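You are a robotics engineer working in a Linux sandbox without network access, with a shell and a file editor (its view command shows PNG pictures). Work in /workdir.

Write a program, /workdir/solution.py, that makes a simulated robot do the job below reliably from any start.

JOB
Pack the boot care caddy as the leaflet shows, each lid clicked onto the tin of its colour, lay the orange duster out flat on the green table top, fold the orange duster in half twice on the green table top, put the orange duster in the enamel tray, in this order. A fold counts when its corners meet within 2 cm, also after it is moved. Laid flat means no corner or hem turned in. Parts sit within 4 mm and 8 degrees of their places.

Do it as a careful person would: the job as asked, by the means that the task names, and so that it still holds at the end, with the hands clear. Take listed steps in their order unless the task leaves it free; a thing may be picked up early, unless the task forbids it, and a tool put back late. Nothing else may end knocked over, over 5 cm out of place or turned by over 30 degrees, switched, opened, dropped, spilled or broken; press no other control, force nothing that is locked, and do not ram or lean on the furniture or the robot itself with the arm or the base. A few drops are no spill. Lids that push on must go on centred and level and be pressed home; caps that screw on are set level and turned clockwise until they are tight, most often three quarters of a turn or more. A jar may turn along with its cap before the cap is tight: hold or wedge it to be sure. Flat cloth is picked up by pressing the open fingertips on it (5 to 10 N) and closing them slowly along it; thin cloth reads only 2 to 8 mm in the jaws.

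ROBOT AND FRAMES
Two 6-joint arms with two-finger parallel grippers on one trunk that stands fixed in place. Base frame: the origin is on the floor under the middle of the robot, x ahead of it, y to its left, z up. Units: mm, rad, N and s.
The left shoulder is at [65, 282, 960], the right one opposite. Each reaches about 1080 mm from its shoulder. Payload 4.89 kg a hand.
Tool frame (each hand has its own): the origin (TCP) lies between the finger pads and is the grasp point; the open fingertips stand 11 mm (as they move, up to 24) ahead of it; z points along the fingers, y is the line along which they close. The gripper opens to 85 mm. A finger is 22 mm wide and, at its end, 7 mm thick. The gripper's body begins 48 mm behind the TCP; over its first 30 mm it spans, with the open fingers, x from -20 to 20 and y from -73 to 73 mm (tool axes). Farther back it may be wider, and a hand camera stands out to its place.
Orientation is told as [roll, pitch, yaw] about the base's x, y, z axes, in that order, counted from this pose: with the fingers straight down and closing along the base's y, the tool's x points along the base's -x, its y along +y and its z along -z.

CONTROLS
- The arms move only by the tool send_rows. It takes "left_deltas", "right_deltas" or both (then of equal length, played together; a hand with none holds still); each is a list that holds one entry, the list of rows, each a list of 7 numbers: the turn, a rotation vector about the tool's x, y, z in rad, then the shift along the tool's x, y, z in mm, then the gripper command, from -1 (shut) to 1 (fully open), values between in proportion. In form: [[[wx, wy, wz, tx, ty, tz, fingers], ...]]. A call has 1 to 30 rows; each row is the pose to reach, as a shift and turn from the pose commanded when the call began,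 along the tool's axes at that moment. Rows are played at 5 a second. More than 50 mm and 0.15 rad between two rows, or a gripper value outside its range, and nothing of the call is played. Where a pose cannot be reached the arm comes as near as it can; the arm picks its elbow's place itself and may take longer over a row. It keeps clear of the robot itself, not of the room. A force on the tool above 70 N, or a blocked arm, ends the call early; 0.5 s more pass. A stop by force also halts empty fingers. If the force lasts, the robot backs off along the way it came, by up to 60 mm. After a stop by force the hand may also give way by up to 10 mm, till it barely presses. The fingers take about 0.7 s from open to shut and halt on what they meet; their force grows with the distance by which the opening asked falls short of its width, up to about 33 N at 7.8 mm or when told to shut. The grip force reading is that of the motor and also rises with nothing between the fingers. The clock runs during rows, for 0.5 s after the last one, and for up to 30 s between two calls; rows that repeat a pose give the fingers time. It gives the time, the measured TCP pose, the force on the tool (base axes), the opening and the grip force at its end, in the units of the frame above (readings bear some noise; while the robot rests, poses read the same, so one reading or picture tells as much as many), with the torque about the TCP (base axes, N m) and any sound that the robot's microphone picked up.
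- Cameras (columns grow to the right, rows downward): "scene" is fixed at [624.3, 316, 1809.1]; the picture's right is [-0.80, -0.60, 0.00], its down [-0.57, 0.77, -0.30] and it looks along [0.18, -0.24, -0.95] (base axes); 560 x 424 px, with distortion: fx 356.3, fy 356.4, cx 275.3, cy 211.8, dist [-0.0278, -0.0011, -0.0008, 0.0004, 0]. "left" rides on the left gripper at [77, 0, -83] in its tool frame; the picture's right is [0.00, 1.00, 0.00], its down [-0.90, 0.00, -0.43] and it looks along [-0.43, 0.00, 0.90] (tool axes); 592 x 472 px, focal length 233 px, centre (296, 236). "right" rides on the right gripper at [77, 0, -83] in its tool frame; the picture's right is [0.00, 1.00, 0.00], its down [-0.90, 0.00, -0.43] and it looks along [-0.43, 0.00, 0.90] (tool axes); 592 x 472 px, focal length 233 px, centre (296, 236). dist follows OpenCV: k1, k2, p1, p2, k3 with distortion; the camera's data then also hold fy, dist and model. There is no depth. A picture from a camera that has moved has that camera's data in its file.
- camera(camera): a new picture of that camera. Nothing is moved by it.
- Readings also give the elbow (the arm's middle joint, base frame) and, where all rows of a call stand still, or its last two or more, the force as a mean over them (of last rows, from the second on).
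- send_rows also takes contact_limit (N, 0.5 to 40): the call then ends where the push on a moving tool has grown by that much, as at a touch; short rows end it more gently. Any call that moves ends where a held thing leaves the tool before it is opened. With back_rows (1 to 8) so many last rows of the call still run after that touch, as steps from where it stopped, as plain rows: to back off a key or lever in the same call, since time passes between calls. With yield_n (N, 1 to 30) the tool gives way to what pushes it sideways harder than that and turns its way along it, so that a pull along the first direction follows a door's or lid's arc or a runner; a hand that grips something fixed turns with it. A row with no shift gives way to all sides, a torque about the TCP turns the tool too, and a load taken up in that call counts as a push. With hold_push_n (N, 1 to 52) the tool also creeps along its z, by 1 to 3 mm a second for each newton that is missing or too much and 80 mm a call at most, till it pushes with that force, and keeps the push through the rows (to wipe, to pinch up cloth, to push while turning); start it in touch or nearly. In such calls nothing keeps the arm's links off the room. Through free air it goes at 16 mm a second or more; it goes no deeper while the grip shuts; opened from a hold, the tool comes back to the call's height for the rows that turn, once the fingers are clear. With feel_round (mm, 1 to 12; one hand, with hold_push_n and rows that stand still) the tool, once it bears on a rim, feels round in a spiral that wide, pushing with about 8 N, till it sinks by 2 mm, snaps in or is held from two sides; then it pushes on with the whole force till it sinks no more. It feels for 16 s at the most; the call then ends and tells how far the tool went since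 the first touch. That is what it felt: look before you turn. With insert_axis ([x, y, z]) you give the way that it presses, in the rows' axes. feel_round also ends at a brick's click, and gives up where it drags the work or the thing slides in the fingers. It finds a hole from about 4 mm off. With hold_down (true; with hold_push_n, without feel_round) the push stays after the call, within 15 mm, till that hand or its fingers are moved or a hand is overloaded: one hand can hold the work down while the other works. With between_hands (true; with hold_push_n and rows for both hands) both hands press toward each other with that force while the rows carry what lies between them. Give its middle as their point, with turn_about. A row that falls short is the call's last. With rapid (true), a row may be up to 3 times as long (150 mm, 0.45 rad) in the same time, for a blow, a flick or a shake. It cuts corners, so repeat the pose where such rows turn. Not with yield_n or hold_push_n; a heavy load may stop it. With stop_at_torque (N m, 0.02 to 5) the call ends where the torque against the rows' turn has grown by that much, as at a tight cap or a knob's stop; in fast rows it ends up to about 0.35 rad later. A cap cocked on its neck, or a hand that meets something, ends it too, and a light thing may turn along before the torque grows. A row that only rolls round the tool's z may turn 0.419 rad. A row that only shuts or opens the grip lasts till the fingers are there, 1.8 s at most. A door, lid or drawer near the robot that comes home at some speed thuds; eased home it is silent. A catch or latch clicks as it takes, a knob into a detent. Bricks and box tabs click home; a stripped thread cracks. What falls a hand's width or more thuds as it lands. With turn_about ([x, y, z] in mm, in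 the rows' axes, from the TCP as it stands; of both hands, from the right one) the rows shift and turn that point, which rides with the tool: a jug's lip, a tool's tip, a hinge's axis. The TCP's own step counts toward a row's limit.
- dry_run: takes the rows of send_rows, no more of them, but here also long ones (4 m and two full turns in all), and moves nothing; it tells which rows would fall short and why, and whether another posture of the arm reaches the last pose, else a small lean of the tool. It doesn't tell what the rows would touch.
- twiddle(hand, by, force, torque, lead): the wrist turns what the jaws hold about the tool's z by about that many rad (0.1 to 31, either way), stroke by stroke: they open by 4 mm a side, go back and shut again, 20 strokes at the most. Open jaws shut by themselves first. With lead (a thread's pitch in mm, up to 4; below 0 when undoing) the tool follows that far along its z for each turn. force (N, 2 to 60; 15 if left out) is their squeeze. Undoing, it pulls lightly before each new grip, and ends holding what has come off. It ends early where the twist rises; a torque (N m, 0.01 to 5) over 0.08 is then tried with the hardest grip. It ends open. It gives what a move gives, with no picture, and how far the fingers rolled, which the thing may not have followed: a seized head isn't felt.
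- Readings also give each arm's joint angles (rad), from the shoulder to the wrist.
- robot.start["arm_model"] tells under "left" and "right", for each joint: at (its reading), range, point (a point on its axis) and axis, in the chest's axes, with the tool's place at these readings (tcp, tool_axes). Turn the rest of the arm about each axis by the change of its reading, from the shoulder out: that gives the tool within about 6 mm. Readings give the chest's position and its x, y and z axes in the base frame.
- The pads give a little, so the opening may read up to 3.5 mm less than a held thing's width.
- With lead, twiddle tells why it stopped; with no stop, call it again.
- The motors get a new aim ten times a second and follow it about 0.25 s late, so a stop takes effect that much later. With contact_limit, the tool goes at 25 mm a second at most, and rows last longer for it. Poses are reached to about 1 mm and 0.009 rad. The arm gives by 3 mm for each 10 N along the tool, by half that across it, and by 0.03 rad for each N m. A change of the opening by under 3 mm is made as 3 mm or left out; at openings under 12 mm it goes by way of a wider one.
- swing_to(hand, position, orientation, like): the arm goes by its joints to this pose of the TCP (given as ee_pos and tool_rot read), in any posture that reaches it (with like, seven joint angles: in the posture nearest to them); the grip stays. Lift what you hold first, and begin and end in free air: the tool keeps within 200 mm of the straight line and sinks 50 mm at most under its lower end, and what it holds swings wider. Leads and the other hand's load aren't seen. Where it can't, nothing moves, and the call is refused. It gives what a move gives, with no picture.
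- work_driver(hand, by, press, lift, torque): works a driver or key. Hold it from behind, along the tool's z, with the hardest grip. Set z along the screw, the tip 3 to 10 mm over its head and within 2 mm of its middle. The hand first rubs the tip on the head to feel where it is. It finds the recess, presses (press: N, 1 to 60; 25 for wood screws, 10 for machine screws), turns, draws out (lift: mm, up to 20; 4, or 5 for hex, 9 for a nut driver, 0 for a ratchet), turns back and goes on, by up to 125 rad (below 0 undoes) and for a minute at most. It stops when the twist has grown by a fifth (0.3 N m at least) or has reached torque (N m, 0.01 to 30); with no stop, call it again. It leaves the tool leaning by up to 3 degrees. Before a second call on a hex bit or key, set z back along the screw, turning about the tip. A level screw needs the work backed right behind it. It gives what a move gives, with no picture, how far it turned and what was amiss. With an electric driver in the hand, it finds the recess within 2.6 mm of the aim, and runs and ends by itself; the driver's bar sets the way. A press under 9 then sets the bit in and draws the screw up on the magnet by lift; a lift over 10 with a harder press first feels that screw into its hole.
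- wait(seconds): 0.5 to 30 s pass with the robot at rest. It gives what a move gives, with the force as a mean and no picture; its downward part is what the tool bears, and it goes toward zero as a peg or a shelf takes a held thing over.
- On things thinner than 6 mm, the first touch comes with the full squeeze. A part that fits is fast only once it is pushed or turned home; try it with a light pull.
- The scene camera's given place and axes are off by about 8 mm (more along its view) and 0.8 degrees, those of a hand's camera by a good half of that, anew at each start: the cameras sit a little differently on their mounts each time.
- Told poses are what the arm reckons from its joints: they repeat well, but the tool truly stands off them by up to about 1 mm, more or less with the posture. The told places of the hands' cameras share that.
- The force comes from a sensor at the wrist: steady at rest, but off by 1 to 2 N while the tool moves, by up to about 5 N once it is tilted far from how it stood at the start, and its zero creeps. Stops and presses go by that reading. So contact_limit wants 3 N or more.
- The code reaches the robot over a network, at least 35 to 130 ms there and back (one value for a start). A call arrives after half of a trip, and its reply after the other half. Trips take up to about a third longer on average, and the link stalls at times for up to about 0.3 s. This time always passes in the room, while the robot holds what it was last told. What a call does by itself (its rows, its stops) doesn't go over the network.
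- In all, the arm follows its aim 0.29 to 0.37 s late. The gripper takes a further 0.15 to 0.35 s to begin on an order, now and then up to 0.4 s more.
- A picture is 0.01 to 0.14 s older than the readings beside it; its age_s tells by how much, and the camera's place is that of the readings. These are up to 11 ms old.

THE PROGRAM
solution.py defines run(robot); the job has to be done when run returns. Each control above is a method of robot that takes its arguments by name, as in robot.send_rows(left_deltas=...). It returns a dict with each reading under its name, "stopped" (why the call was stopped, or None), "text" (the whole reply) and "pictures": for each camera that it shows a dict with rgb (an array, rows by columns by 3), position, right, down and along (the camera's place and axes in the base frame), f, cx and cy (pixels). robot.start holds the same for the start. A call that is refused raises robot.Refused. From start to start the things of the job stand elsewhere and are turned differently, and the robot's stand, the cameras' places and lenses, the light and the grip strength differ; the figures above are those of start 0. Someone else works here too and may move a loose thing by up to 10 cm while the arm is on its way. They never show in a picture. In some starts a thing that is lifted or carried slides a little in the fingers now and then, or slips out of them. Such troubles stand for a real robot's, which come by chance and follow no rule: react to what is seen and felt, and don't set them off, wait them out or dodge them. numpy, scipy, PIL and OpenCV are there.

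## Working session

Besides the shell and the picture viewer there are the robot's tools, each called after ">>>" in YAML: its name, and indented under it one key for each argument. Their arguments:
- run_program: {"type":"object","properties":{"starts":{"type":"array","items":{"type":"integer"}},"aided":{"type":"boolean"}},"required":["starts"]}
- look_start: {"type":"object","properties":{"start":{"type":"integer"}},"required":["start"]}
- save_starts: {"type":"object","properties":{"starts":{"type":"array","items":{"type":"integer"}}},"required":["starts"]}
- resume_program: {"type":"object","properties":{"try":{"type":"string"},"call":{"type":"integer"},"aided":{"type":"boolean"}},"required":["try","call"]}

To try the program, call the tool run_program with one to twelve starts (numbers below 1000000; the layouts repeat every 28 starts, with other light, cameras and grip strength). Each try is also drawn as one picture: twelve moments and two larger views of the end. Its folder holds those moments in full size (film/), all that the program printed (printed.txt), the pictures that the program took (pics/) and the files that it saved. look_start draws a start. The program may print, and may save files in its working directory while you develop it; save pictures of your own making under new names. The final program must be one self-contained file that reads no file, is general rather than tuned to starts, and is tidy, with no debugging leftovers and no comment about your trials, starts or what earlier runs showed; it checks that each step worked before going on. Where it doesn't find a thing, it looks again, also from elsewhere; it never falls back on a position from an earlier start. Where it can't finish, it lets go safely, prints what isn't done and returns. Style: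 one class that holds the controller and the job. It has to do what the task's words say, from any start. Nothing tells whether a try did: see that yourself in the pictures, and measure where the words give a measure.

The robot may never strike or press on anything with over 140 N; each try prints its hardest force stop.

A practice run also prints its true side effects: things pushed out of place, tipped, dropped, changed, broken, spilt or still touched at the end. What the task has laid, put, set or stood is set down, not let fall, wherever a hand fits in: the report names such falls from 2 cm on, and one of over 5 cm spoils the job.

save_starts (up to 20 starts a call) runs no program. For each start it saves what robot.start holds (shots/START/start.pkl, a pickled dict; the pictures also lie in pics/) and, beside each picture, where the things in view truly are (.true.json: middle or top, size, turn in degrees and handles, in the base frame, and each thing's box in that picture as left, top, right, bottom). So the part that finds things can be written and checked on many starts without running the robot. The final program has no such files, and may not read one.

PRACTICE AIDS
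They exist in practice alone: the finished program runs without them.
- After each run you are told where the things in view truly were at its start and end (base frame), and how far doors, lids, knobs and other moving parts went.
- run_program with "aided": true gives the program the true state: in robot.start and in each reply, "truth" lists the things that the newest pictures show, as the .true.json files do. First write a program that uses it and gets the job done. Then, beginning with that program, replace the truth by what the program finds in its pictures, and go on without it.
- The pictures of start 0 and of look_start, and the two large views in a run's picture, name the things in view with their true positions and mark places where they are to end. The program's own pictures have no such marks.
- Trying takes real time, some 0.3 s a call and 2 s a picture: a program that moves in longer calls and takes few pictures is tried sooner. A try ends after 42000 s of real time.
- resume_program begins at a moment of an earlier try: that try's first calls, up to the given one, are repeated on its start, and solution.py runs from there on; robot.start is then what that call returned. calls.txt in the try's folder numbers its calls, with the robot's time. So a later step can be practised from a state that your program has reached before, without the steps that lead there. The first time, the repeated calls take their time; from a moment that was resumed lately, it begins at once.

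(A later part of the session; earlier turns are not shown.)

```bash
cd /workdir; sed -n 260,620p src/f_cloth.py
```

```text
        position, axes = self.pose(hand)
        return position + fingertip(0) * axes[:, 2]

    def leaned(self, hand, tip, axes):
        """The tool's pose with its shut fingertips at a place, leaning outward or inward as far as the arm needs."""
        outward = np.cross(unit((tip - self.shoulder(hand)) * (1, 1, 0)), UP)
        pose = tip - fingertip(0) * axes[:, 2], axes
        reach = self.posture(hand, pose)[0]
        lean, wanted = 0.0, np.clip(reach, 178, 806)
        for change in 0.6 / 2 ** np.arange(9) if reach != wanted else ():
            lean += change if reach > wanted else -change
            tool = turn(lean * outward) @ axes
            pose = tip - fingertip(0) * tool[:, 2], tool
            reach = self.posture(hand, pose)[0]
        return pose

    def sweep(self, *stations, step=35.0, opening=None, settle=0, **options):
        """Leads the fingertips of one hand or both through stations: {hand: (place, yaw, lean)}."""
        now = {}
        for hand in stations[0]:
            lean, yaw = split(self.pose(hand)[1])
            place, goal = stations[0][hand][:2]
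            likely = self.posture(hand, self.pose(hand))[2] - self.posture(hand, (place, tool_axes(goal)))[2]
            now[hand] = self.tip(hand), goal - likely - wrap(goal - yaw - likely), lean
        dense = {hand: [] for hand in now}
        for start, goal in zip((now,) + stations, stations):
            for hand, share in itertools.product(now, np.linspace(0, 1, 240)):
                tip, yaw, lean = (a + share * (b - a) for a, b in zip(start[hand], goal[hand]))
                dense[hand].append(self.leaned(hand, tip, turn(lean) @ tool_axes(yaw)))
        effort = np.max([[max(np.linalg.norm(b[0] - a[0]) / step, np.linalg.norm(b[1] - a[1]) / 0.17)
                          for a, b in zip(poses, poses[1:])] for poses in dense.values()], 0).cumsum()
        picks = 1 + np.searchsorted(effort, np.linspace(0, effort[-1], int(effort[-1]) + 2)[1:] - 1e-9)
        picks = np.concatenate([picks, np.full(settle, picks[-1])])
        return self.play({hand: [(*poses[pick], self.opening[hand] if opening is None else float(opening))
                                 for pick in picks] for hand, poses in dense.items()}, **options)

    def stances(self, hand, place, inward, swing, opening):
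        """The ways in which a hand can stand with its fingers in a row along a direction and turn by swing afterwards."""
        ways = []
        for flip, pitch in itertools.product((-1, 1), np.radians(np.arange(-40, 41, 5))):
            yaw = heading(inward) + flip * np.pi / 2
            axes = tool_axes(yaw, pitch)
            tip = at(place + 7 * np.clip(6 * pitch, -1, 1) * toward(yaw), TABLE + 11 * abs(np.sin(pitch)))
            pose = tip - fingertip(0) * axes[:, 2], axes
            rolls = [self.posture(hand, (pose[0], tool_axes(yaw + share * swing)))[2] for share in (0, 0.5, 1)]
            room = self.room(pose, opening, self.things)
            if self.reaches(hand, pose, 6) and max(np.abs(rolls)) < 2.6 and np.ptp(rolls) < abs(swing) + 0.1 and room > 0:
                cost = 40 * abs(pitch) + max(np.abs(rolls)) + 2 * max(8 - room, 0)
                ways.append(SimpleNamespace(cost=cost, tip=tip, pose=pose, yaw=yaw, flip=flip, pitch=pitch))
        return sorted(ways, key=lambda way: way.cost)

    def touch_down(self, spots, opening, force, clear=20.0, later=()):
        """Presses the fingertips of one hand or both on cloth, standing so that the later moves of both are possible.
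        A spot is the place between the fingers, the direction of their row, and how far the hand is to turn afterwards.
        Gives the stances taken."""
        best = None
        for ways in itertools.product(*(self.stances(hand, *spot, opening) for hand, spot in spots.items())):
            cost = sum(way.cost for way in ways)
            if best is None or cost < best[0]:
                stages = [{hand: compose(move, way.pose) for hand, way in zip(spots, ways)}
                          for move in ((np.zeros(3), np.eye(3)), *later)]
                gap = min(map(self.gap, stages))
                reach = max(self.posture(*item)[0] for poses in stages for item in poses.items())
                cost += 0.4 * max(45 - gap, 0) + 2 * max(reach - 803, 0)
                if gap > 20 and (best is None or cost < best[0]):
                    best = cost, dict(zip(spots, ways))
        self.dbg_spots(spots, best)  #DBG
        if best is None:
            raise RuntimeError("the hands cannot get at the duster")

        def above(height):
            return {hand: (way.tip + height * UP, way.yaw, split(way.pose[1])[0]) for hand, way in best[1].items()}

        for hand in sorted(spots, key=lambda hand: np.linalg.norm(self.tip(hand)[:2] - spots[hand][0])):
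            self.sweep({hand: above(135)[hand]}, step=45, opening=opening)
        self.sweep(above(clear), settle=1)
        self.sweep(above(2), contact_limit=6)
        self.play({hand: [(*self.pose(hand), opening)] * 4 for hand in spots}, hold_push_n=min(force, 6))
        return best[1]

    def rise(self, hands):
        self.play({hand: [(*self.within_reach(hand, raised(self.pose(hand), rise)), self.opening[hand])
                          for rise in (10, 25, 50, 85, 125)] for hand in hands})

    def pinch(self, hand, place, inward, opening, drift, swing=0.0, twist=0.0, force=6.0, clear=20.0):
        """Pinches cloth with the fingers' row twisted so far from a direction. While they close, the hand drifts
        by a share of their way: at a half, the inner finger stays where it is. If it catches nothing, it rises again."""
        way = self.touch_down({hand: (place, toward(heading(inward) + twist), swing)}, opening, force, clear)[hand]
        self.dbg2('pressed')  #DBG
        drift = drift * at(inward, 0)
        if self.gap({hand: (way.pose[0] + opening * drift, way.pose[1])}) < 16:
            drift = np.zeros(3)
        for _ in range(6):
            opening, (position, axes) = min(opening, self.width(hand)), self.pose(hand)
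            widths = [*np.arange(opening, 2.5, -4.0)[1:], 0, 0, 0]
            if not self.play({hand: [(position + (opening - width) * drift, axes, width) for width in widths]}, hold_push_n=force):
                break
        self.dbg2('pinched')  #DBG
        self.pinched[hand] = way.flip * np.pi / 2 + twist
        if not 1.4 < self.width(hand) < 25:
            self.play({hand: [(*raised(self.pose(hand), 8), 0.0)]})
            self.let_go([hand])
        return hand in self.pinched

    def check_grip(self):
        if any(self.width(hand) < 0.7 for hand in self.pinched):
            raise RuntimeError("the duster is not in the fingers")

    def inward(self, hand):
        """The heading from a pinching hand into the cloth."""
        return split(self.pose(hand)[1])[1] - self.pinched[hand]

    def let_go(self, hands):
        self.play({hand: [(*self.pose(hand), opening) for opening in (15.0, 30.0, 40.0, 40.0, 40.0)] for hand in hands})
        for hand in hands:
            del self.pinched[hand]
        self.rise(hands)

    def carry(self, *stations, **options):
        """Leads the pinching hands through stations: {hand: (place, heading of the pinch)}. They turn as far
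        as the wrists allow, and two hands lean away from each other as far as the arms need."""
        yaws, full = {hand: split(self.pose(hand)[1])[1] for hand in stations[0]}, []
        neutral = {}
        for hand, yaw in yaws.items():
            _, bearing, roll, _ = self.posture(hand, (self.tip(hand), tool_axes(yaw)))
            neutral[hand] = yaw + roll - bearing
        for station in stations:
            for hand, (place, inward) in station.items():
                middle = neutral[hand] + self.posture(hand, (place, DOWNWARD))[1]
                yaws[hand] = np.clip(yaws[hand] + wrap(inward + self.pinched[hand] - yaws[hand]), middle - 2.7, middle + 2.7)
            leans = dict.fromkeys(station, np.zeros(3))
            for lean in np.arange(0, 0.6, 0.06) if len(station) == 2 else ():
                apart = heading(station["left"][0] - station["right"][0])
                leans = {hand: pointing(apart, -side * lean) for hand, side in SIDE.items()}
                if self.gap({hand: self.leaned(hand, station[hand][0], turn(leans[hand]) @ tool_axes(yaws[hand]))
                             for hand in SIDE}) > 30:
                    break
            full.append({hand: (place, yaws[hand], leans[hand]) for hand, (place, _) in station.items()})
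        stopped = self.sweep(*full, **options)
        self.check_grip()
        if stopped and "contact_limit" not in options:
            raise RuntimeError(stopped)
        return stopped

    def span(self):
        return (self.tip("left") - self.tip("right"))[:2] if len(self.pinched) == 2 else np.zeros(2)

    def hang(self, place, height, across, inwards):
        """Lifts the duster so high and takes it to a place, with the line from the right hand to the left one
        heading across, and the pinches on these headings."""
        hands, span = list(self.pinched), self.span()
        middle, half = np.mean([self.tip(hand)[:2] for hand in hands], 0), np.linalg.norm(span) / 2
        swing = wrap(across - heading(span)) if half else 0.0
        before = {hand: self.inward(hand) for hand in hands}
        turns = {hand: swing + (wrap(inwards[hand] - swing - before[hand]) if hand in inwards else 0) for hand in hands}

        def station(share, level):
            return {hand: (at(middle + share * (place - middle) + SIDE[hand] * half * toward(heading(span) + share * swing),
                              TABLE + level), before[hand] + share * turns[hand]) for hand in hands}

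        self.carry(station(0, 100), step=20)
        self.carry(*[station(share, height) for share in np.linspace(0, 1, 5)], settle=2)

    def lay(self, origin, direction, course, slack=0.0):
        """Leads the hanging duster along a course of distances from an origin and heights over the table."""
        span = self.span() - slack * unit(self.span())
        self.carry(*[{hand: (at(origin + along * direction + SIDE[hand] * span / 2, TABLE + height), self.inward(hand))
                      for hand in self.pinched} for along, height in course], step=25, settle=1)
        self.dbg2('laid')  #DBG

    def glide(self, places, pivot, course, force=5.0, apart=0.0):
        """Slides and turns the duster under the shut fingertips of both hands, which press on these places and
        draw apart by so much. The course lists where the pivot goes and how far the duster has turned by then."""
        across = heading(places["left"] - places["right"])
        moves = [(at(goal, 0) - spin(swing) @ at(pivot, 0), spin(swing)) for goal, swing in [(pivot, 0.0)] + course[-2:]]
        spots = {}
        for hand, place in places.items():
            outward = max((place + ((shift - self.shoulder(hand)) @ axes)[:2] for shift, axes in moves), key=np.linalg.norm)
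            spots[hand] = place, toward((heading(outward) if np.linalg.norm(outward) > 900 else across) + np.pi / 2), course[-1][1]
        self.touch_down(spots, 0.0, force, later=moves[1:])
        steps = [(pivot, 0.0)]
        for goal, swing in course + course[-1:]:
            start, turned = steps[-1]
            count = int(max(np.linalg.norm(goal - start) / 15, abs(swing - turned) / 0.1, apart / 10)) + 1
            steps += [(start + share * (goal - start), turned + share * (swing - turned))
                      for share in np.arange(1, count + 1) / count]
        tracks = {}
        for hand, side in SIDE.items():
            position, axes = self.pose(hand)
            pivots = pivot - side * apart / 2 * np.outer(ramp(np.arange(1, len(steps)), 0, 0.75 * len(steps)), toward(across))
            tracks[hand] = [(at(place, 0) + spin(swing) @ (position - at(origin, 0)), spin(swing) @ axes, 0.0)
                            for (place, swing), origin in zip(steps[1:], pivots)]
        try:
            self.play(tracks, hold_push_n=force)
            self.dbg2('glided')  #DBG
            self.duster = course[-1][0]
        finally:
            self.rise(places)

    # ---------------------------------------------------------------- opening the duster out

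    def handholds(self, hand, seen, attempt):
        """Places to pinch the duster, with the direction of the fingers' row: a third of the way along
        a hem where a corner lies open, else at the tips of the heap."""
        corners = sorted(self.corners(seen.rim), key=lambda corner: np.linalg.norm(corner.tip - self.bench.edge))
        holds = []
        for corner, way in itertools.product(corners, (1, -1)) if attempt % 3 else ():
            hem = seen.rim[(corner.index + way * np.arange(120)) % len(seen.rim)] - corner.tip
            inward = way * toward(heading(hem[-1]) + np.pi / 2)
            if abs(corner.angle - np.pi / 2) < 0.25 and abs(hem @ inward).max() < 7:
                holds.append((corner.tip + 95 * unit(hem[-1]) + 22 * inward, unit(hem[-1]), 0.0))
        holds += [(corner.tip + 42 * corner.inward, corner.inward, 0.5) for corner in corners if self.outside_tray(corner.tip) > 20]
        holds.append((seen.centre, self.bench.aside, 0.0))
        return [hold for hold in holds
                if self.stances(hand, *hold[:2], 0.0, 46) and (hold[0] - self.bench.edge) @ self.bench.ahead > 30]

    def steady_tray(self, hand, seen, place):
        """Holds the tray down where the duster may have caught on its rim, if that leaves the other hand
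        room at a place; tells whether it does."""
        tray = self.things[TRAY][0]
        outward = unit((tray - self.shoulder(hand))[:2])
        spot, stance = tray[:2] - 25 * outward, (heading(outward), pointing(heading(outward), 0.55))
        poses = {hand: self.leaned(hand, at(spot, TABLE), turn(stance[1]) @ tool_axes(stance[0]))}
        gap = min(self.gap({**poses, OTHER[hand]: self.leaned(OTHER[hand], at(place, TABLE + height), DOWNWARD)})
                  for height in (0, 160))
        self.P('steady', self.outside_tray(seen.rim).min(), gap)  #DBG
        if self.outside_tray(seen.rim).min() > 15 or gap < 35 or np.linalg.norm(tray - self.shoulder(hand)) > 1110 or self.misses:
            return False
        self.sweep({OTHER[hand]: (at(place + 40 * unit(place - spot), TABLE + 160), 0.0, np.zeros(3))}, step=45)
        self.sweep({hand: (at(spot - 50 * outward, TABLE + 146), *stance)}, {hand: (at(spot, TABLE + 26), *stance)},
                   opening=0, step=45, settle=1)
        self.sweep({hand: (at(spot, TABLE + 6), *stance)}, contact_limit=5)
        for force in (7, 30):
            self.press(hand, force, 3, hold_down=True)
        return True

    def lift_heap(self, seen, attempt):
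        """Pinches the heaped duster and draws it up clear of the table; gives the hand."""
        hand = min(SIDE, key=lambda hand: np.linalg.norm(seen.centre - self.shoulder(hand)[:2]))
        self.park(OTHER[hand])
        holds = self.handholds(hand, seen, attempt)
        if not holds:
            raise RuntimeError("the hands cannot get at the duster")
        place, along, drift = holds[attempt // 2 % len(holds)]
        steadied = self.steady_tray(OTHER[hand], seen, place)
        if not self.pinch(hand, place, along, 46, drift, clear=45):
            raise RuntimeError("the duster was not caught")
        place = self.tip(hand)
        self.carry({hand: (at(place, TABLE + 170), self.inward(hand))}, step=18)
        self.carry({hand: (at(place, TABLE + 400), self.inward(hand))})
        if steadied:
            self.move(OTHER[hand], raised(self.pose(OTHER[hand]), 60))
        self.park(OTHER[hand])
        return hand

    def trail(self, end, direction, length):
        """Drags out on the table a duster that hangs by up to length, until the hands are at the end."""
        self.lay(end, direction, [(-length - 70, length + 15), (10 - length, length - 35), (-20, 22), (0, 12)])
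        self.duster = end - direction * length / 2

    def give_way(self, hand, place):
        """Leans a pinching hand so that the other one has room over a place."""
        tip, yaw = self.tip(hand), split(self.pose(hand)[1])[1]

        def worth(lean):
            pose = self.leaned(hand, tip, turn(lean) @ tool_axes(yaw))
            gap = min(self.gap({hand: pose, OTHER[hand]: self.leaned(OTHER[hand], at(place, TABLE + height), DOWNWARD)})
                      for height in (0, 135))
            free = self.room(pose, 0, self.things) > 5 and self.gap({hand: pose}) > 15
            return free, min(gap, 110) - 20 * np.linalg.norm(lean)

        lean = max((pointing(angle, size) for angle in np.arange(8) * np.pi / 4 for size in (0, 0.25, 0.5)), key=worth)
        self.P('give way', lean * 10, worth(lean), worth(0 * lean))  #DBG
        self.sweep({hand: (tip, yaw, lean)})

    def pinch_trailing(self, hand, expected, drags, swing):
        """With the other hand still holding, finds the corner that trails farthest behind the places from which
        the duster was dragged, and pinches it: lightly at first, for one layer, then harder and the other way across.
        Tells whether it did: a duster that already lies well open is left alone."""
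        self.give_way(OTHER[hand], expected)
        seen = self.silhouette(self.look_at(hand, at(expected, TABLE), 300, opening=85), expected)
        self.dbg_cloth(seen)  #DBG
        if seen is None:
            raise RuntimeError("the duster's corner is not to be seen")
        if seen.area > 0.62 * SHEET ** 2:
            return False
        lags = np.linalg.norm(seen.rim[:, None] - drags, axis=-1)
        corner = self.corner(seen.rim, np.argmax(lags.sum(1) + 3 * np.minimum(lags[:, 0], 150)))
        if np.linalg.norm(corner.tip - expected) > 50:
            self.give_way(OTHER[hand], corner.tip + 40 * corner.inward)
        for twist, opening, force in ((0, 40, 3.5), (0, 48, 6.0), (np.pi / 2, 48, 6.0), (0, 72, 6.0)):
            place = corner.tip + (18 + opening / 2) * corner.inward
            if not self.stances(hand, place, toward(heading(corner.inward) + twist), swing, opening):
                twist = np.pi / 2 - twist
            if self.pinch(hand, place, corner.inward, opening, 0.0 if twist else 0.5, swing, twist, force):
                return True
        raise RuntimeError("the duster's corner was not caught")

    def take_hem(self, seen, attempt):
        """Gets two neighbouring corners of the heaped duster into the hands, unless it opens out on the way.
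        Dragged from any point, it trails a corner; dragged from that corner and that point, it trails the next.
        This goes on while a hand holds several layers."""
        older = self.lift_heap(seen, attempt)
        end, direction = self.site(patch((-340, -200), (-50, 50)), patch((-440, 30), (-100, 100)),
                                   {older: [(0, 0), (-400, 0)], OTHER[older]: [(-280, 0)]}, SIDE[older] * 1.3)
        self.carry({older: (at(end - 420 * direction, TABLE + 390), self.inward(older))}, settle=2)
        self.trail(end, direction, 350)
        if not self.pinch_trailing(OTHER[older], end - 280 * direction, [end], 0.0):
            return False
        for lap in range(4):
            side = SIDE[older]
            direction = self.bench.facing - (0.6 if lap else 0.4) * side
            end = self.bench.centre + 80 * toward(direction)
            self.hang(end - 315 * toward(direction), 285, direction + np.pi / 2, {})
            self.trail(end, toward(direction), 245)
            drags = [self.tip(OTHER[older])[:2], self.tip(older)[:2]]
            self.let_go([older])
            if not self.pinch_trailing(older, drags[0] - 230 * toward(direction - 0.5 * side), drags, -0.5 * side):
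                return False
            older = OTHER[older]
            if self.width(older) < 2.9 and self.width(OTHER[older]) < (2.9 if lap < 2 else 3.7):
                break
        return True

    def spread(self):
        """Stretches the duster between two neighbouring corners and lays it out toward the robot."""
        forward, leftward = toward(self.bench.facing), toward(self.bench.facing + np.pi / 2)
        place, length = self.bench.centre + 118 * forward, SHEET - 50
        self.hang(place, length + 45, heading(leftward), {hand: heading(-side * leftward) for hand, side in SIDE.items()})
        self.carry({hand: (at(place + side * 115 * leftward, TABLE + length + 45), self.inward(hand))
                    for hand, side in SIDE.items()}, contact_limit=4)
        self.dbg2('taut')  #DBG
        self.lay(place, forward, [(0, length + 12), (-90, length - 45), (-220, 22)], slack=6)
        self.let_go(list(SIDE))
        self.duster = self.bench.centre

    # ---------------------------------------------------------------- smoothing the duster

    def frame(self, seen):
        """The rectangle round the outline that is square to its straight stretches: its axes nearest to the bench's,
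        its sides and how much of it the duster fills."""
        chords = heading((np.roll(seen.rim, -15, 0) - np.roll(seen.rim, 15, 0)).T)
        yaws = heading(self.bench.ahead) + np.radians(np.arange(-45, 45, 0.5))
        yaw = yaws[np.exp(12 * np.cos(4 * (chords - yaws[:, None]))).sum(1).argmax()]
        axes = spin(yaw)[:2, :2]
        low, high = (seen.rim @ axes).min(0), (seen.rim @ axes).max(0)
        depth, width = high - low
        return SimpleNamespace(yaw=yaw, ahead=axes[:, 0], aside=axes[:, 1], centre=axes @ (low + high) / 2,
                               depth=depth, width=width, fill=seen.area / depth / width)

    @staticmethod
    def tips(seen, yaw):
        """The outermost points along the diagonals of a duster that lies square to a heading, counter-clockwise
        from the one to the right of that heading, and whether the outline is pointed there."""
        tips, pointed = [], []
        for angle in yaw + np.arange(-1, 6, 2) * np.pi / 4:
            out, beside = (seen.rim @ spin(angle)[:2, :2]).T
            tips.append(seen.rim[out.argmax()])
            pointed.append(np.ptp(beside[out > out.max() - 5]) < 31)
        return np.array(tips), pointed
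```

```bash
cd /workdir; sed -n 620,1060p src/f_cloth.py
```

```text
    def hem(self, seen, facing):
        """The side of the duster that faces this way: its ends, whether it lies open from corner to corner, how much
        it lacks, where the duster's middle would be without that lack, and how likely it is turned over on top."""
        axes = spin(facing)[:2, :2]
        low, high = np.percentile(seen.rim @ axes, (7, 93), axis=0)
        points = np.linspace((low[0] + SHEET, low[1]), (low[0] + SHEET, high[1]), 25) @ axes.T
        lack = np.array([max(-depth_in(seen.rim, point), 0) for point in points])
        places = self.grid(seen.centre, 200, 2)
        out, along = np.moveaxis(places @ axes, -1, 0)
        depth = np.interp(along, (points @ axes)[:, 1], lack)
        inside = cv2.fillPoly(np.zeros(out.shape, np.uint8), [((seen.rim - places[0, 0])[:, ::-1] / 2).astype(np.int32)], 1)
        band = ndimage.binary_erosion(inside, iterations=5) & (depth > 0.3 * lack.max()) & (low[0] + SHEET - out < 2 * depth + 25)
        shading = ndimage.gaussian_gradient_magnitude(self.plan_view(seen.view, places, TABLE + 2)[0][..., 2], 0.7) / 2
        tips, pointed = self.tips(seen, facing)
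        length = np.linalg.norm(tips[0] - tips[1])
        return SimpleNamespace(facing=facing, ends=tips[:2], length=length, open=all(pointed[:2]) and length > 0.9 * SHEET,
                               flaw=np.ptp(lack) + lack.mean(), middle=points.mean(0) - SHEET / 2 * toward(facing),
                               on_top=ramp(np.percentile(np.append(shading[band], 0), 96), 0.025, 0.05))

    @staticmethod
    def on_cloth(seen, place):
        """A place, drawn toward the duster's middle until it lies well within the outline."""
        return next((spot for spot in np.linspace(place, seen.centre, 30) if depth_in(seen.rim, spot) > 22), seen.centre)

    @staticmethod
    def slack(seen, places):
        """How far two hands that press on the open duster may draw apart before it is taut between them."""
        row = heading(places["left"] - places["right"])
        along, beside = ((seen.rim - places["right"]) @ spin(row)[:2, :2]).T
        width = np.ptp(along[abs(beside) < 5])
        return np.clip(SHEET + 2 - width, 0, 25) if width > 0.6 * SHEET else 0.0

    def turn_round(self, seen, middle, swing, force=5.0):
        """Turns the duster about a middle where it has room for that, and takes that middle to the bench's."""
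        bench = self.bench
        spots = bench.centre + patch((-66, 0), (-90, 90)) @ (bench.ahead, bench.aside)
        swept = np.concatenate([(seen.rim[::10] - middle) @ spin(-share * swing)[:2, :2] for share in np.linspace(0, 1, 9)])
        bare, clear = self.leeway(spots[:, None] + swept)
        row = toward(bench.facing + np.pi / 2 - swing / 2)
        places = {hand: self.on_cloth(seen, seen.centre + side * 105 * row) for hand, side in SIDE.items()}
        nearest = min((place - middle) @ spin(-share * swing)[:2, :2] @ bench.ahead for place in places.values() for share in (0, 1))
        spot = spots[np.argmin(np.maximum(12 - clear, 0) + 0.05 * np.maximum(-bare, 0)
                               + 0.1 * np.linalg.norm(spots - bench.centre, axis=1)
                               + 5 * np.maximum(18 - nearest - (spots - bench.edge) @ bench.ahead, 0))]
        self.P('detour', spot - bench.centre)  #DBG
        self.glide(places, middle, [(spot, 0.0), (spot, swing), (bench.centre, swing)], force)
        self.tried = [(facing + swing, method) for facing, method in self.tried]

    def draw_in(self, seen, frame, hem, wiping=False):
        """Slides the duster to the middle of the bench by its far side."""
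        edge, ahead = self.bench.edge, self.bench.ahead
        places = {hand: self.on_cloth(seen, hem.middle + 85 * frame.ahead + side * (frame.width / 2 - 40) * frame.aside)
                  for hand, side in SIDE.items()}
        swing = wrap(heading(ahead) - frame.yaw)
        out = edge + (25 - min((place - hem.middle) @ frame.ahead for place in places.values())) * ahead
        self.glide(places, hem.middle, [(out, swing)] * 2 * wiping + [(self.bench.centre, swing)], apart=self.slack(seen, places))

    def wipe(self, seen, frame, hem):
        """Slides most of the duster out over the table's edge and back, which unrolls what is tucked under it."""
        self.draw_in(seen, frame, hem, wiping=True)

    def turn_over(self, seen, frame, hem):
        """Lets the duster hang out from the ends of its near side and drags it back over the table's edge,
        upside down, which unrolls what was turned over on top."""
        bench, row, middle = self.bench, hem.ends[0] - hem.ends[1], hem.ends.mean(0)
        places = {hand: self.on_cloth(seen, middle + 60 * frame.ahead + side * 0.37 * row) for hand, side in SIDE.items()}
        self.glide(places, middle, [(bench.edge - 26 * bench.ahead, wrap(heading(bench.aside) - heading(row)))],
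                   apart=self.slack(seen, places) * hem.open)
        self.duster = bench.centre - 40 * bench.ahead
        holds = self.raise_hem(self.see_duster(), 1, 6)
        self.lead(holds, (-38, 60, 0.1), (10, 28, 0), (185, 16, 0), (236, 12, -0.35), step=22, settle=1)
        self.dbg_peek(holds, 'flipped')  #DBG
        self.pinched.clear()
        self.lead(holds, (238, 12, -0.35), opening=14, settle=3)
        self.lead(holds, (262, 14, -0.2), (274, 40, 0), step=9)
        self.lead(holds, (240, 140, 0), opening=60)

    def was_tried(self, facing, method):
        return any(method == used and abs(wrap(facing - faced)) < 0.8 for faced, used in self.tried)

    def remedies(self, seen):
        """The ways of working on the duster's flaws that have not been tried since it last grew:
        their promise, the side to turn to the robot, and the method."""
        hems = [self.hem(seen, facing) for facing in self.frame(seen).yaw + np.arange(4) * np.pi / 2]
        for index, hem in enumerate(hems):
            self.P(' side', round(np.degrees(wrap(hem.facing))), round(hem.flaw, 1), round(hem.on_top, 1), round(hem.length), hem.open)  #DBG
            if hem.flaw > 5 and not self.was_tried(hem.facing, self.wipe):
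                yield hem.flaw * (1 - 0.4 * hem.on_top) * (0.3 if hem.open else 1), hem, self.wipe
            if hem.length > 0.65 * SHEET and sum(method == self.turn_over for _, method in self.tried) < 3:
                flaw = max(share * hems[index - step].flaw * (0.6 + 0.6 * hems[index - step].on_top)
                           for step, share in ((1, 0.7), (2, 1), (3, 0.7)))
                yield flaw * (1 if hem.open else 0.3 * (hem.length / SHEET) ** 4), hem, self.turn_over

    def smooth(self, seen):
        """Applies the most promising remedy; tells whether one was left."""
        near = heading(-self.bench.ahead)
        if seen.area > self.largest + 0.015 * SHEET ** 2:
            self.largest, self.tried = seen.area, self.tried[-1:]
        ways = list(self.remedies(seen))
        if not ways:
            return False
        _, hem, method = max(ways, key=lambda way: way[0] / (1 + 0.3 * abs(wrap(near - way[1].facing))))
        self.tried = [way for way in self.tried if method == self.wipe or way[1] == method] + [(hem.facing, method)]
        for _ in range(3):
            swing = wrap(near - hem.facing)
            middle = hem.middle if method == self.wipe else self.hem(seen, hem.facing + np.pi).middle
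            self.P('SMOOTH', method.__name__, round(np.degrees(wrap(hem.facing))), 'swing', round(np.degrees(swing)), self.bench.centre - hem.middle)  #DBG
            if abs(swing) < 0.35 and np.linalg.norm(self.bench.centre - middle) < 90:
                method(seen, self.frame(seen), hem)
                break
            swing = np.clip(swing, -1.7, 1.7)
            self.turn_round(seen, middle, swing)
            seen = self.see_duster()
            if self.lies_flat(seen):
                break
            hem = self.hem(seen, snap(hem.facing + swing, self.frame(seen).yaw))
        return True

    def lies_flat(self, seen):
        """Tells whether the duster shows its full size and four pointed corners."""
        tips, pointed = self.tips(seen, self.frame(seen).yaw)
        side, diagonal = (np.linalg.norm(tips - np.roll(tips, step, 0), axis=1).min() for step in (1, 2))
        return all(pointed) and seen.area > 0.95 * SHEET ** 2 and side > 0.93 * SHEET and diagonal > 1.333 * SHEET

    def tauten(self, seen):
        """Draws the pleats out of the shortest hem of a duster whose corners all lie open; tells whether it did."""
        tips, pointed = self.tips(seen, self.frame(seen).yaw)
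        ends = min(zip(tips, np.roll(tips, 1, 0)), key=lambda ends: np.linalg.norm(ends[0] - ends[1]))
        spots = sorted((end + 50 * unit(seen.centre - end) for end in ends), key=heading)
        places, middle = dict(zip(("right", "left"), spots)), np.mean(spots, 0)
        facing = heading(middle - seen.centre)
        if (not all(pointed) or seen.area < 0.93 * SHEET ** 2 or self.was_tried(facing, self.tauten)
                or min((spots - self.bench.edge) @ self.bench.ahead) < 20):
            return False
        self.tried.append((facing, self.tauten))
        self.P('SMOOTH', 'tauten', round(np.degrees(facing)), 'swing', round(self.slack(seen, places)))  #DBG
        self.glide(places, middle, [(middle, 0.0)], 4.0, self.slack(seen, places) + 3)
        self.duster = seen.centre
        return True

    def square_up(self, seen):
        frame = self.frame(seen)
        self.turn_round(seen, frame.centre, wrap(heading(self.bench.ahead) - frame.yaw))

    def flatten(self, seen):
        frame, heaped = self.frame(seen), seen.area < (0.38 if len(self.tried) < 2 else 0.56) * SHEET ** 2
        if self.lies_flat(seen):
            self.square_up(seen)
        elif not heaped and self.misses < 3 and np.sum((seen.rim - self.bench.edge) @ self.bench.ahead < 0) > 120:
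            self.draw_in(seen, frame, self.hem(seen, frame.yaw + np.pi))
        elif heaped or not (self.tauten(seen) or self.smooth(seen)):
            self.largest, self.tried = 0.0, []
            if self.take_hem(seen, next(self.lifts)):
                self.spread()

    # ---------------------------------------------------------------- folding

    def present(self, seen, length, jut):
        """Slides the duster, which is about so long, until its near side juts out evenly over the table's edge.
        Gives how it is seen then, and its length."""
        bench, frame = self.bench, self.frame(seen)
        length = max(np.ptp(np.percentile(seen.rim @ frame.ahead, (5, 95))), length - 3)
        goal = bench.edge + (length / 2 - jut - 5 * (self.misses % 3)) * bench.ahead
        for _ in range(4):
            frame = self.frame(seen)
            middle = frame.centre + frame.ahead * (np.percentile((seen.rim - frame.centre) @ frame.ahead, 95) - length / 2)
            swing = wrap(heading(bench.ahead) - frame.yaw)
            self.P('present', length, goal - middle, np.degrees(swing))  #DBG
            if abs((goal - middle) @ bench.ahead) + abs(swing) * frame.width / 2 < 6 and abs((goal - middle) @ bench.aside) < 40:
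                return seen, length
            places = {hand: middle + (60 - length / 2) * frame.ahead + side * max(0.37 * frame.width, 52) * frame.aside
                      for hand, side in SIDE.items()}
            self.glide(places, middle, [(goal, swing)], 5.0 if frame.width > 200 else 10.0, self.slack(seen, places))
            seen = self.see_duster()
        raise RuntimeError("the duster does not slide into place")

    @staticmethod
    def jaw(hand, direction, lean, toe):
        """The yaw and lean of a hand that leans toward a heading with one finger over the other,
        toed in by an angle and with its camera on the outer side."""
        yaw = direction - SIDE[hand] * np.pi / 2
        tilt, turned = split(turn(pointing(direction, lean)) @ tool_axes(yaw, toe))
        return yaw + wrap(turned - yaw), tilt

    def clasp(self, seen, toes, layers, most):
        """Takes the jutting corners by their faces. The lower finger scoops the hem up,
        the upper one comes down to leave a slit, and both stroke outward to uncurl loose corners
        before they shut on so many layers, or up to a most. Gives where and how each hand holds."""
        edge, ahead, aside = self.bench.edge, self.bench.ahead, self.bench.aside
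        along, across = ((seen.rim - edge) @ np.transpose([ahead, aside])).T
        across = across[(along > 0) & (along < 25)]
        places = {hand: edge - (3.5 + 10 * abs(toe)) * ahead + SIDE[hand] * ((SIDE[hand] * across).max() - INSET) * aside
                  for hand, toe in toes.items()}
        strokes = {hand: SIDE[hand] * aside * (layers == 1 or hand == self.tray_hand()) for hand in toes}
        leans, stroke, slit = dict.fromkeys(toes, 1.25), 44, 4 + 3 * layers

        def station(out, height, opening, inward):
            stances = {}
            for hand, toe in toes.items():
                yaw, tilt = self.jaw(hand, heading(ahead), leans[hand], toe)
                axes = turn(tilt) @ tool_axes(yaw)
                middle = axes @ (0, opening / 2 * np.sign(axes[2, 1]), fingertip(0) - fingertip(opening))
                stances[hand] = at(places[hand] - out * ahead - inward * strokes[hand], TABLE + height) + middle, yaw, tilt
            return stances

        def lowest():
            return [{hand: self.leaned(hand, tip, turn(tilt) @ tool_axes(yaw))
                     for hand, (tip, yaw, tilt) in station(out, -40, 64, stroke).items()} for out in (42, 0)]

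        for hand in toes:
            while leans[hand] > 0.9 and not all(self.reaches(hand, poses[hand]) for poses in lowest()):
                leans[hand] -= 0.05
        while stroke and min(map(self.gap, lowest())) < 18:
            stroke -= 4
        self.P('clasp', places, leans, stroke)  #DBG
        self.sweep(station(42, 80, 64, stroke), step=45, opening=64)
        self.sweep(station(42, -40, 64, stroke), station(12, -40, 64, stroke), settle=1)
        self.sweep(*(station(*spot, 64, stroke) for spot in ((0, -38), (2, -22), (4, -10), (8, -1))), step=7, settle=1)
        self.dbg_peek(toes, 'scooped')  #DBG
        for opening in (48, 34, 20, slit):
            self.sweep(station(9, 0, opening, stroke), opening=opening, settle=1)
        self.sweep(station(2, 0, slit, stroke / 2), station(0, 0, slit, 0), step=6, settle=1)
        self.dbg_peek(toes, 'stroked')  #DBG
        self.sweep(station(0, 1, 0, 0), opening=0, settle=3)
        self.dbg2('clasped')  #DBG
        if not all(0.75 * layers < self.width(hand) < 1.1 * most + 2.2 for hand in toes):
            self.sweep(station(0, 0, 26, 0), opening=26, settle=3)
            self.sweep(station(42, 0, 26, 0), station(42, 140, 26, 0), step=20)
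            raise RuntimeError("the duster's corners were not caught")
        self.pinched = {hand: -SIDE[hand] * np.pi / 2 for hand in toes}
        return {hand: SimpleNamespace(place=places[hand], toe=toe, lean=leans[hand]) for hand, toe in toes.items()}

    def lead(self, holds, *course, **options):
        """Leads both clasping hands through a course of distances ahead of their places, heights and leans."""
        ahead = self.bench.ahead
        self.sweep(*[{hand: (at(hold.place + along * ahead, TABLE + height),
                             *self.jaw(hand, heading(ahead), min(lean, hold.lean - 0.1), hold.toe))
                      for hand, hold in holds.items()} for along, height, lean in course], **options)
        self.check_grip()

    def raise_hem(self, seen, layers, most):
        """Clasps both jutting corners and lifts them till the duster hangs before the table; gives the holds."""
        limits = (-0.1, 0.28) if layers == 1 else (0.05, 0.37)
        holds = self.clasp(seen, {hand: np.clip(0.25 - side * self.bench.askew / 4, *limits) for hand, side in SIDE.items()},
                           layers, most)
        self.lead(holds, (5, 60, 0.9), (0, 150, 0.4), (-38, 304, 0.1), step=25, settle=2)
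        return holds

    def fold(self, seen, layers):
        """Lifts the duster by its near corners, drapes it back on the table with the other two toward the robot,
        and lays the ones it holds on those."""
        ahead, aside = self.bench.ahead, self.bench.aside
        seen, length = self.present(seen, SHEET, 28)
        holds = self.raise_hem(seen, layers, layers)
        places = {hand: hold.place for hand, hold in holds.items()}
        low = 12 + 8 * max(hold.toe for hold in holds.values())
        self.lead(holds, (-38, 195, 0.1), (60, 168, 0), (222, 137, 0), step=22, settle=1)
        self.lead(holds, (187, 107, 0.3), (142, 66, 0.7), step=15, settle=2)
        shifts = []
        for hand, side in SIDE.items():
            below = self.silhouette(self.look(hand), places[hand], 5.0)
            self.dbg_cloth(below)  #DBG
            if below:
                taken = ((places[hand] @ aside + side * INSET) * aside
                         + (self.outermost(seen, side * aside + ahead) @ ahead - length) * ahead)
                shifts.append(self.outermost(below, side * aside - ahead) - taken)
        self.P('shifts', shifts)  #DBG
        shifts = [shift for shift in shifts if np.linalg.norm(shift - 70 * ahead) < 45]
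        if not shifts:
            raise RuntimeError("the duster's lower corners are not to be seen")
        row = places["left"] - places["right"]
        middle = places["right"] + row / 2 + np.mean(shifts, 0) - 4.5 * ahead
        row = np.linalg.norm(row) * unit(row + shifts[0] - shifts[-1])
        for hand, hold in holds.items():
            hold.place = middle + SIDE[hand] * row / 2
        self.lead(holds, (10, 35, 0.9), (0, low, 1.0), step=12, settle=2)
        self.dbg_peek(holds, 'over')  #DBG
        self.pinched.clear()
        self.lead(holds, (0, low + 3, 1.0), opening=14, settle=3)
        self.lead(holds, (-34, low + 5, 1.0), step=9)
        self.lead(holds, (-40, 140, 0.6), opening=60)
        self.duster = middle + 50 * ahead

    def fold_first(self, seen):
        frame = self.frame(seen)
        if abs(wrap(heading(self.bench.ahead) - frame.yaw)) > 0.2 or np.linalg.norm(frame.centre - self.bench.centre) > 70:
            return self.square_up(seen)
        self.loose = heading(-self.bench.ahead)
        self.fold(seen, 1)

    def tray_hand(self):
        return min(SIDE, key=lambda hand: np.linalg.norm(self.things[TRAY][0] - self.shoulder(hand)))

    def loose_side(self, frame):
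        """The heading in which the loose hems of the duster face after its first fold."""
        return snap(self.loose, frame.yaw + np.pi / 2 * (frame.depth > frame.width), 2)

    def fold_second(self, seen):
        """Turns the folded duster's loose hems to the side of the hand that will stow it; once they are there, folds it."""
        frame = self.frame(seen)
        self.loose = self.loose_side(frame)
        swing = wrap(heading(SIDE[self.tray_hand()] * self.bench.aside) - self.loose)
        if abs(swing) < 0.2:
            return self.fold(seen, 2)
        self.turn_round(seen, frame.centre, swing, 8.0)
        self.loose += swing

    def stow(self, seen):
        """Lifts the folded duster by its four corners and lays it down along a diagonal of the tray.
        A short drag at the end draws the layers even."""
        self.see_tray([])
        seen, _ = self.present(seen, SHEET / 2, 31)
        hand, (tray, axes) = self.tray_hand(), self.things[TRAY]
        self.park(OTHER[hand])
        hold = self.clasp(seen, {hand: 0.5 - 0.2 * ramp(abs(self.bench.askew), 0.5, 1.2)}, 4, 4)[hand]
        diagonal = heading(self.bench.ahead - SIDE[hand] * self.bench.aside)

        def station(origin, direction, along, height, lean):
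            """The hand leans less than it should where its arm would come too low."""
            tip = at(origin + along * toward(direction), TABLE + height)
            yaw, tilt = self.jaw(hand, direction, lean, hold.toe - 0.68)
            if lean > 0.6 and self.arm_room(hand, self.leaned(hand, tip, turn(tilt) @ tool_axes(yaw))) < 30:
                return station(origin, direction, along, height, lean - 0.05)
            return {hand: (tip, yaw, tilt)}

        def over_tray(direction, *course):
            """The duster hangs a little askew from the hand, so the hand's course is as much askew the other way."""
            origin = tray[:2] + 11 * SIDE[hand] * toward(direction + np.pi / 2)
            return [station(origin, direction + 0.11 * SIDE[hand], *spot) for spot in course]

        def strain(direction):
            cost = abs(direction - diagonal)
            for stances in over_tray(direction, (122, 225, 0), (-83, 42, 1.1)):
                tip, yaw, tilt = stances[hand]
                tool = turn(tilt) @ tool_axes(yaw)
                reach, _, roll, _ = self.posture(hand, (tip - fingertip(0) * tool[:, 2], tool))
                cost += max(reach - 806, 0) / 60 + 9 * (abs(roll) > 2.95)
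            return cost

        direction = min(diagonal + wrap(heading(axes[:, 0]) + np.arange(1, 8, 2) * np.pi / 4 - diagonal), key=strain)
        self.P('stow', np.degrees([diagonal, direction]), strain(direction))  #DBG
        self.sweep(*(station(hold.place, diagonal, *spot) for spot in ((10, 60, 0.8), (60, 150, 0.3), (80, 225, 0))),
                   *over_tray(direction, (122, 225, 0)), step=23, settle=3)
        self.check_grip()
        self.dbg_peek([hand], 'hang')  #DBG
        self.sweep(*over_tray(direction, (130, 190, 0), (92, 178, 0.35), (32, 150, 0.8), (-30, 98, 1.1), (-66, 52, 1.1),
                              (-83, 42, 1.1), (-83, 27, 0.75), (-82, 18, 0.58)), step=15, settle=2)
        self.dbg_peek([hand], 'laid')  #DBG
        self.pinched.clear()
        self.grip(hand, 14, 4)
        self.sweep(*over_tray(direction, (-93, 29, 0.6), (-108, 56, 0.6)), step=9)
        self.sweep(*over_tray(direction, (-114, 140, 0.4)), opening=60)
        self.duster = tray[:2]

    def progress(self, seen, before):
        """How many of the duster's four steps are seen to be done, when so many were before the last move."""
        frame = self.frame(seen)
        short, long = sorted((frame.depth, frame.width))
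        juts = ((seen.rim - self.bench.edge) @ self.bench.ahead).min() < -5
        outside = self.outside_tray(seen.rim)
        corners = self.corners(seen.rim)  #DBG
        self.P('frame', round(np.degrees(heading(frame.ahead)), 1), round(frame.depth), round(frame.width), 'area', round(seen.area / 900, 1), 'fill', round(frame.fill, 3), 'blunt', np.array([c.blunt for c in corners]), np.degrees([c.angle for c in corners]).round(), 'juts' * bool(juts), round(outside.max()))  #DBG
        if self.lies_flat(seen) and not juts or before == 1 and seen.area > (0.87 if juts else 0.92) * SHEET ** 2:
            return 1
        if before and short < 158 and frame.fill > 0.9 and 275 < self.hem(seen, self.loose_side(frame)).length < 310:
            return 2
        if before > 1 and long < 180 and frame.fill > 0.85 and (outside.min() > 0 or outside.max() < 10):
            return 3 if outside.min() > 0 else 4
        return 0

    def put_down(self):
        """After a mishap, lays down on the bench whatever the hands still hold."""
        for hand in [hand for hand in self.pinched if self.width(hand) < 0.7]:
            self.let_go([hand])
            self.park(hand)
        if not self.pinched:
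            return
        edge, ahead, aside = self.bench.edge, self.bench.ahead, self.bench.aside
        middle = np.mean([self.tip(hand) for hand in self.pinched], 0)
        height, self.duster = middle[2] - TABLE, middle[:2]
        try:
            if height > 30 or (middle[:2] - edge) @ ahead < 50:
                origin = edge + np.clip((middle[:2] - edge) @ aside, -100, 100) * aside
                self.lay(middle[:2], ahead, [(0, max(height, 70))])
                self.lay(origin, ahead, [(110, max(height, 70)), (190, 15)])
                self.duster = self.bench.centre
        except RuntimeError:
            self.sweep({hand: (at(self.tip(hand), TABLE + 30), *split(self.pose(hand)[1])[::-1]) for hand in self.pinched},
                       contact_limit=5)
        finally:
            self.let_go(list(self.pinched))

    def finish_duster(self):
        """Takes the duster through its four steps, each time by what is seen; gives how many are done.
        Where a step keeps failing, it begins anew."""
        steps, done = (self.flatten, self.fold_first, self.fold_second, self.stow), 0
        for _ in range(ROUNDS):
            try:
                self.put_down()
                if self.bench is None:
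                    self.prepare_bench()
                seen = self.see_duster()
                done = self.progress(seen, done if self.misses < 3 else 0)
                self.dbg_round(done)  #DBG
                if done == len(steps):
                    break
                steps[done](seen)
                self.misses = 0
            except (RuntimeError, self.robot.Refused) as trouble:
                self.P('TROUBLE', trouble, 0, [f.name for f in traceback.extract_tb(trouble.__traceback__)])  #DBG
                self.misses += 1
                if self.misses > (8 if self.duster is not None else 1):
                    print("Giving up:", trouble)
                    break
        return done
```

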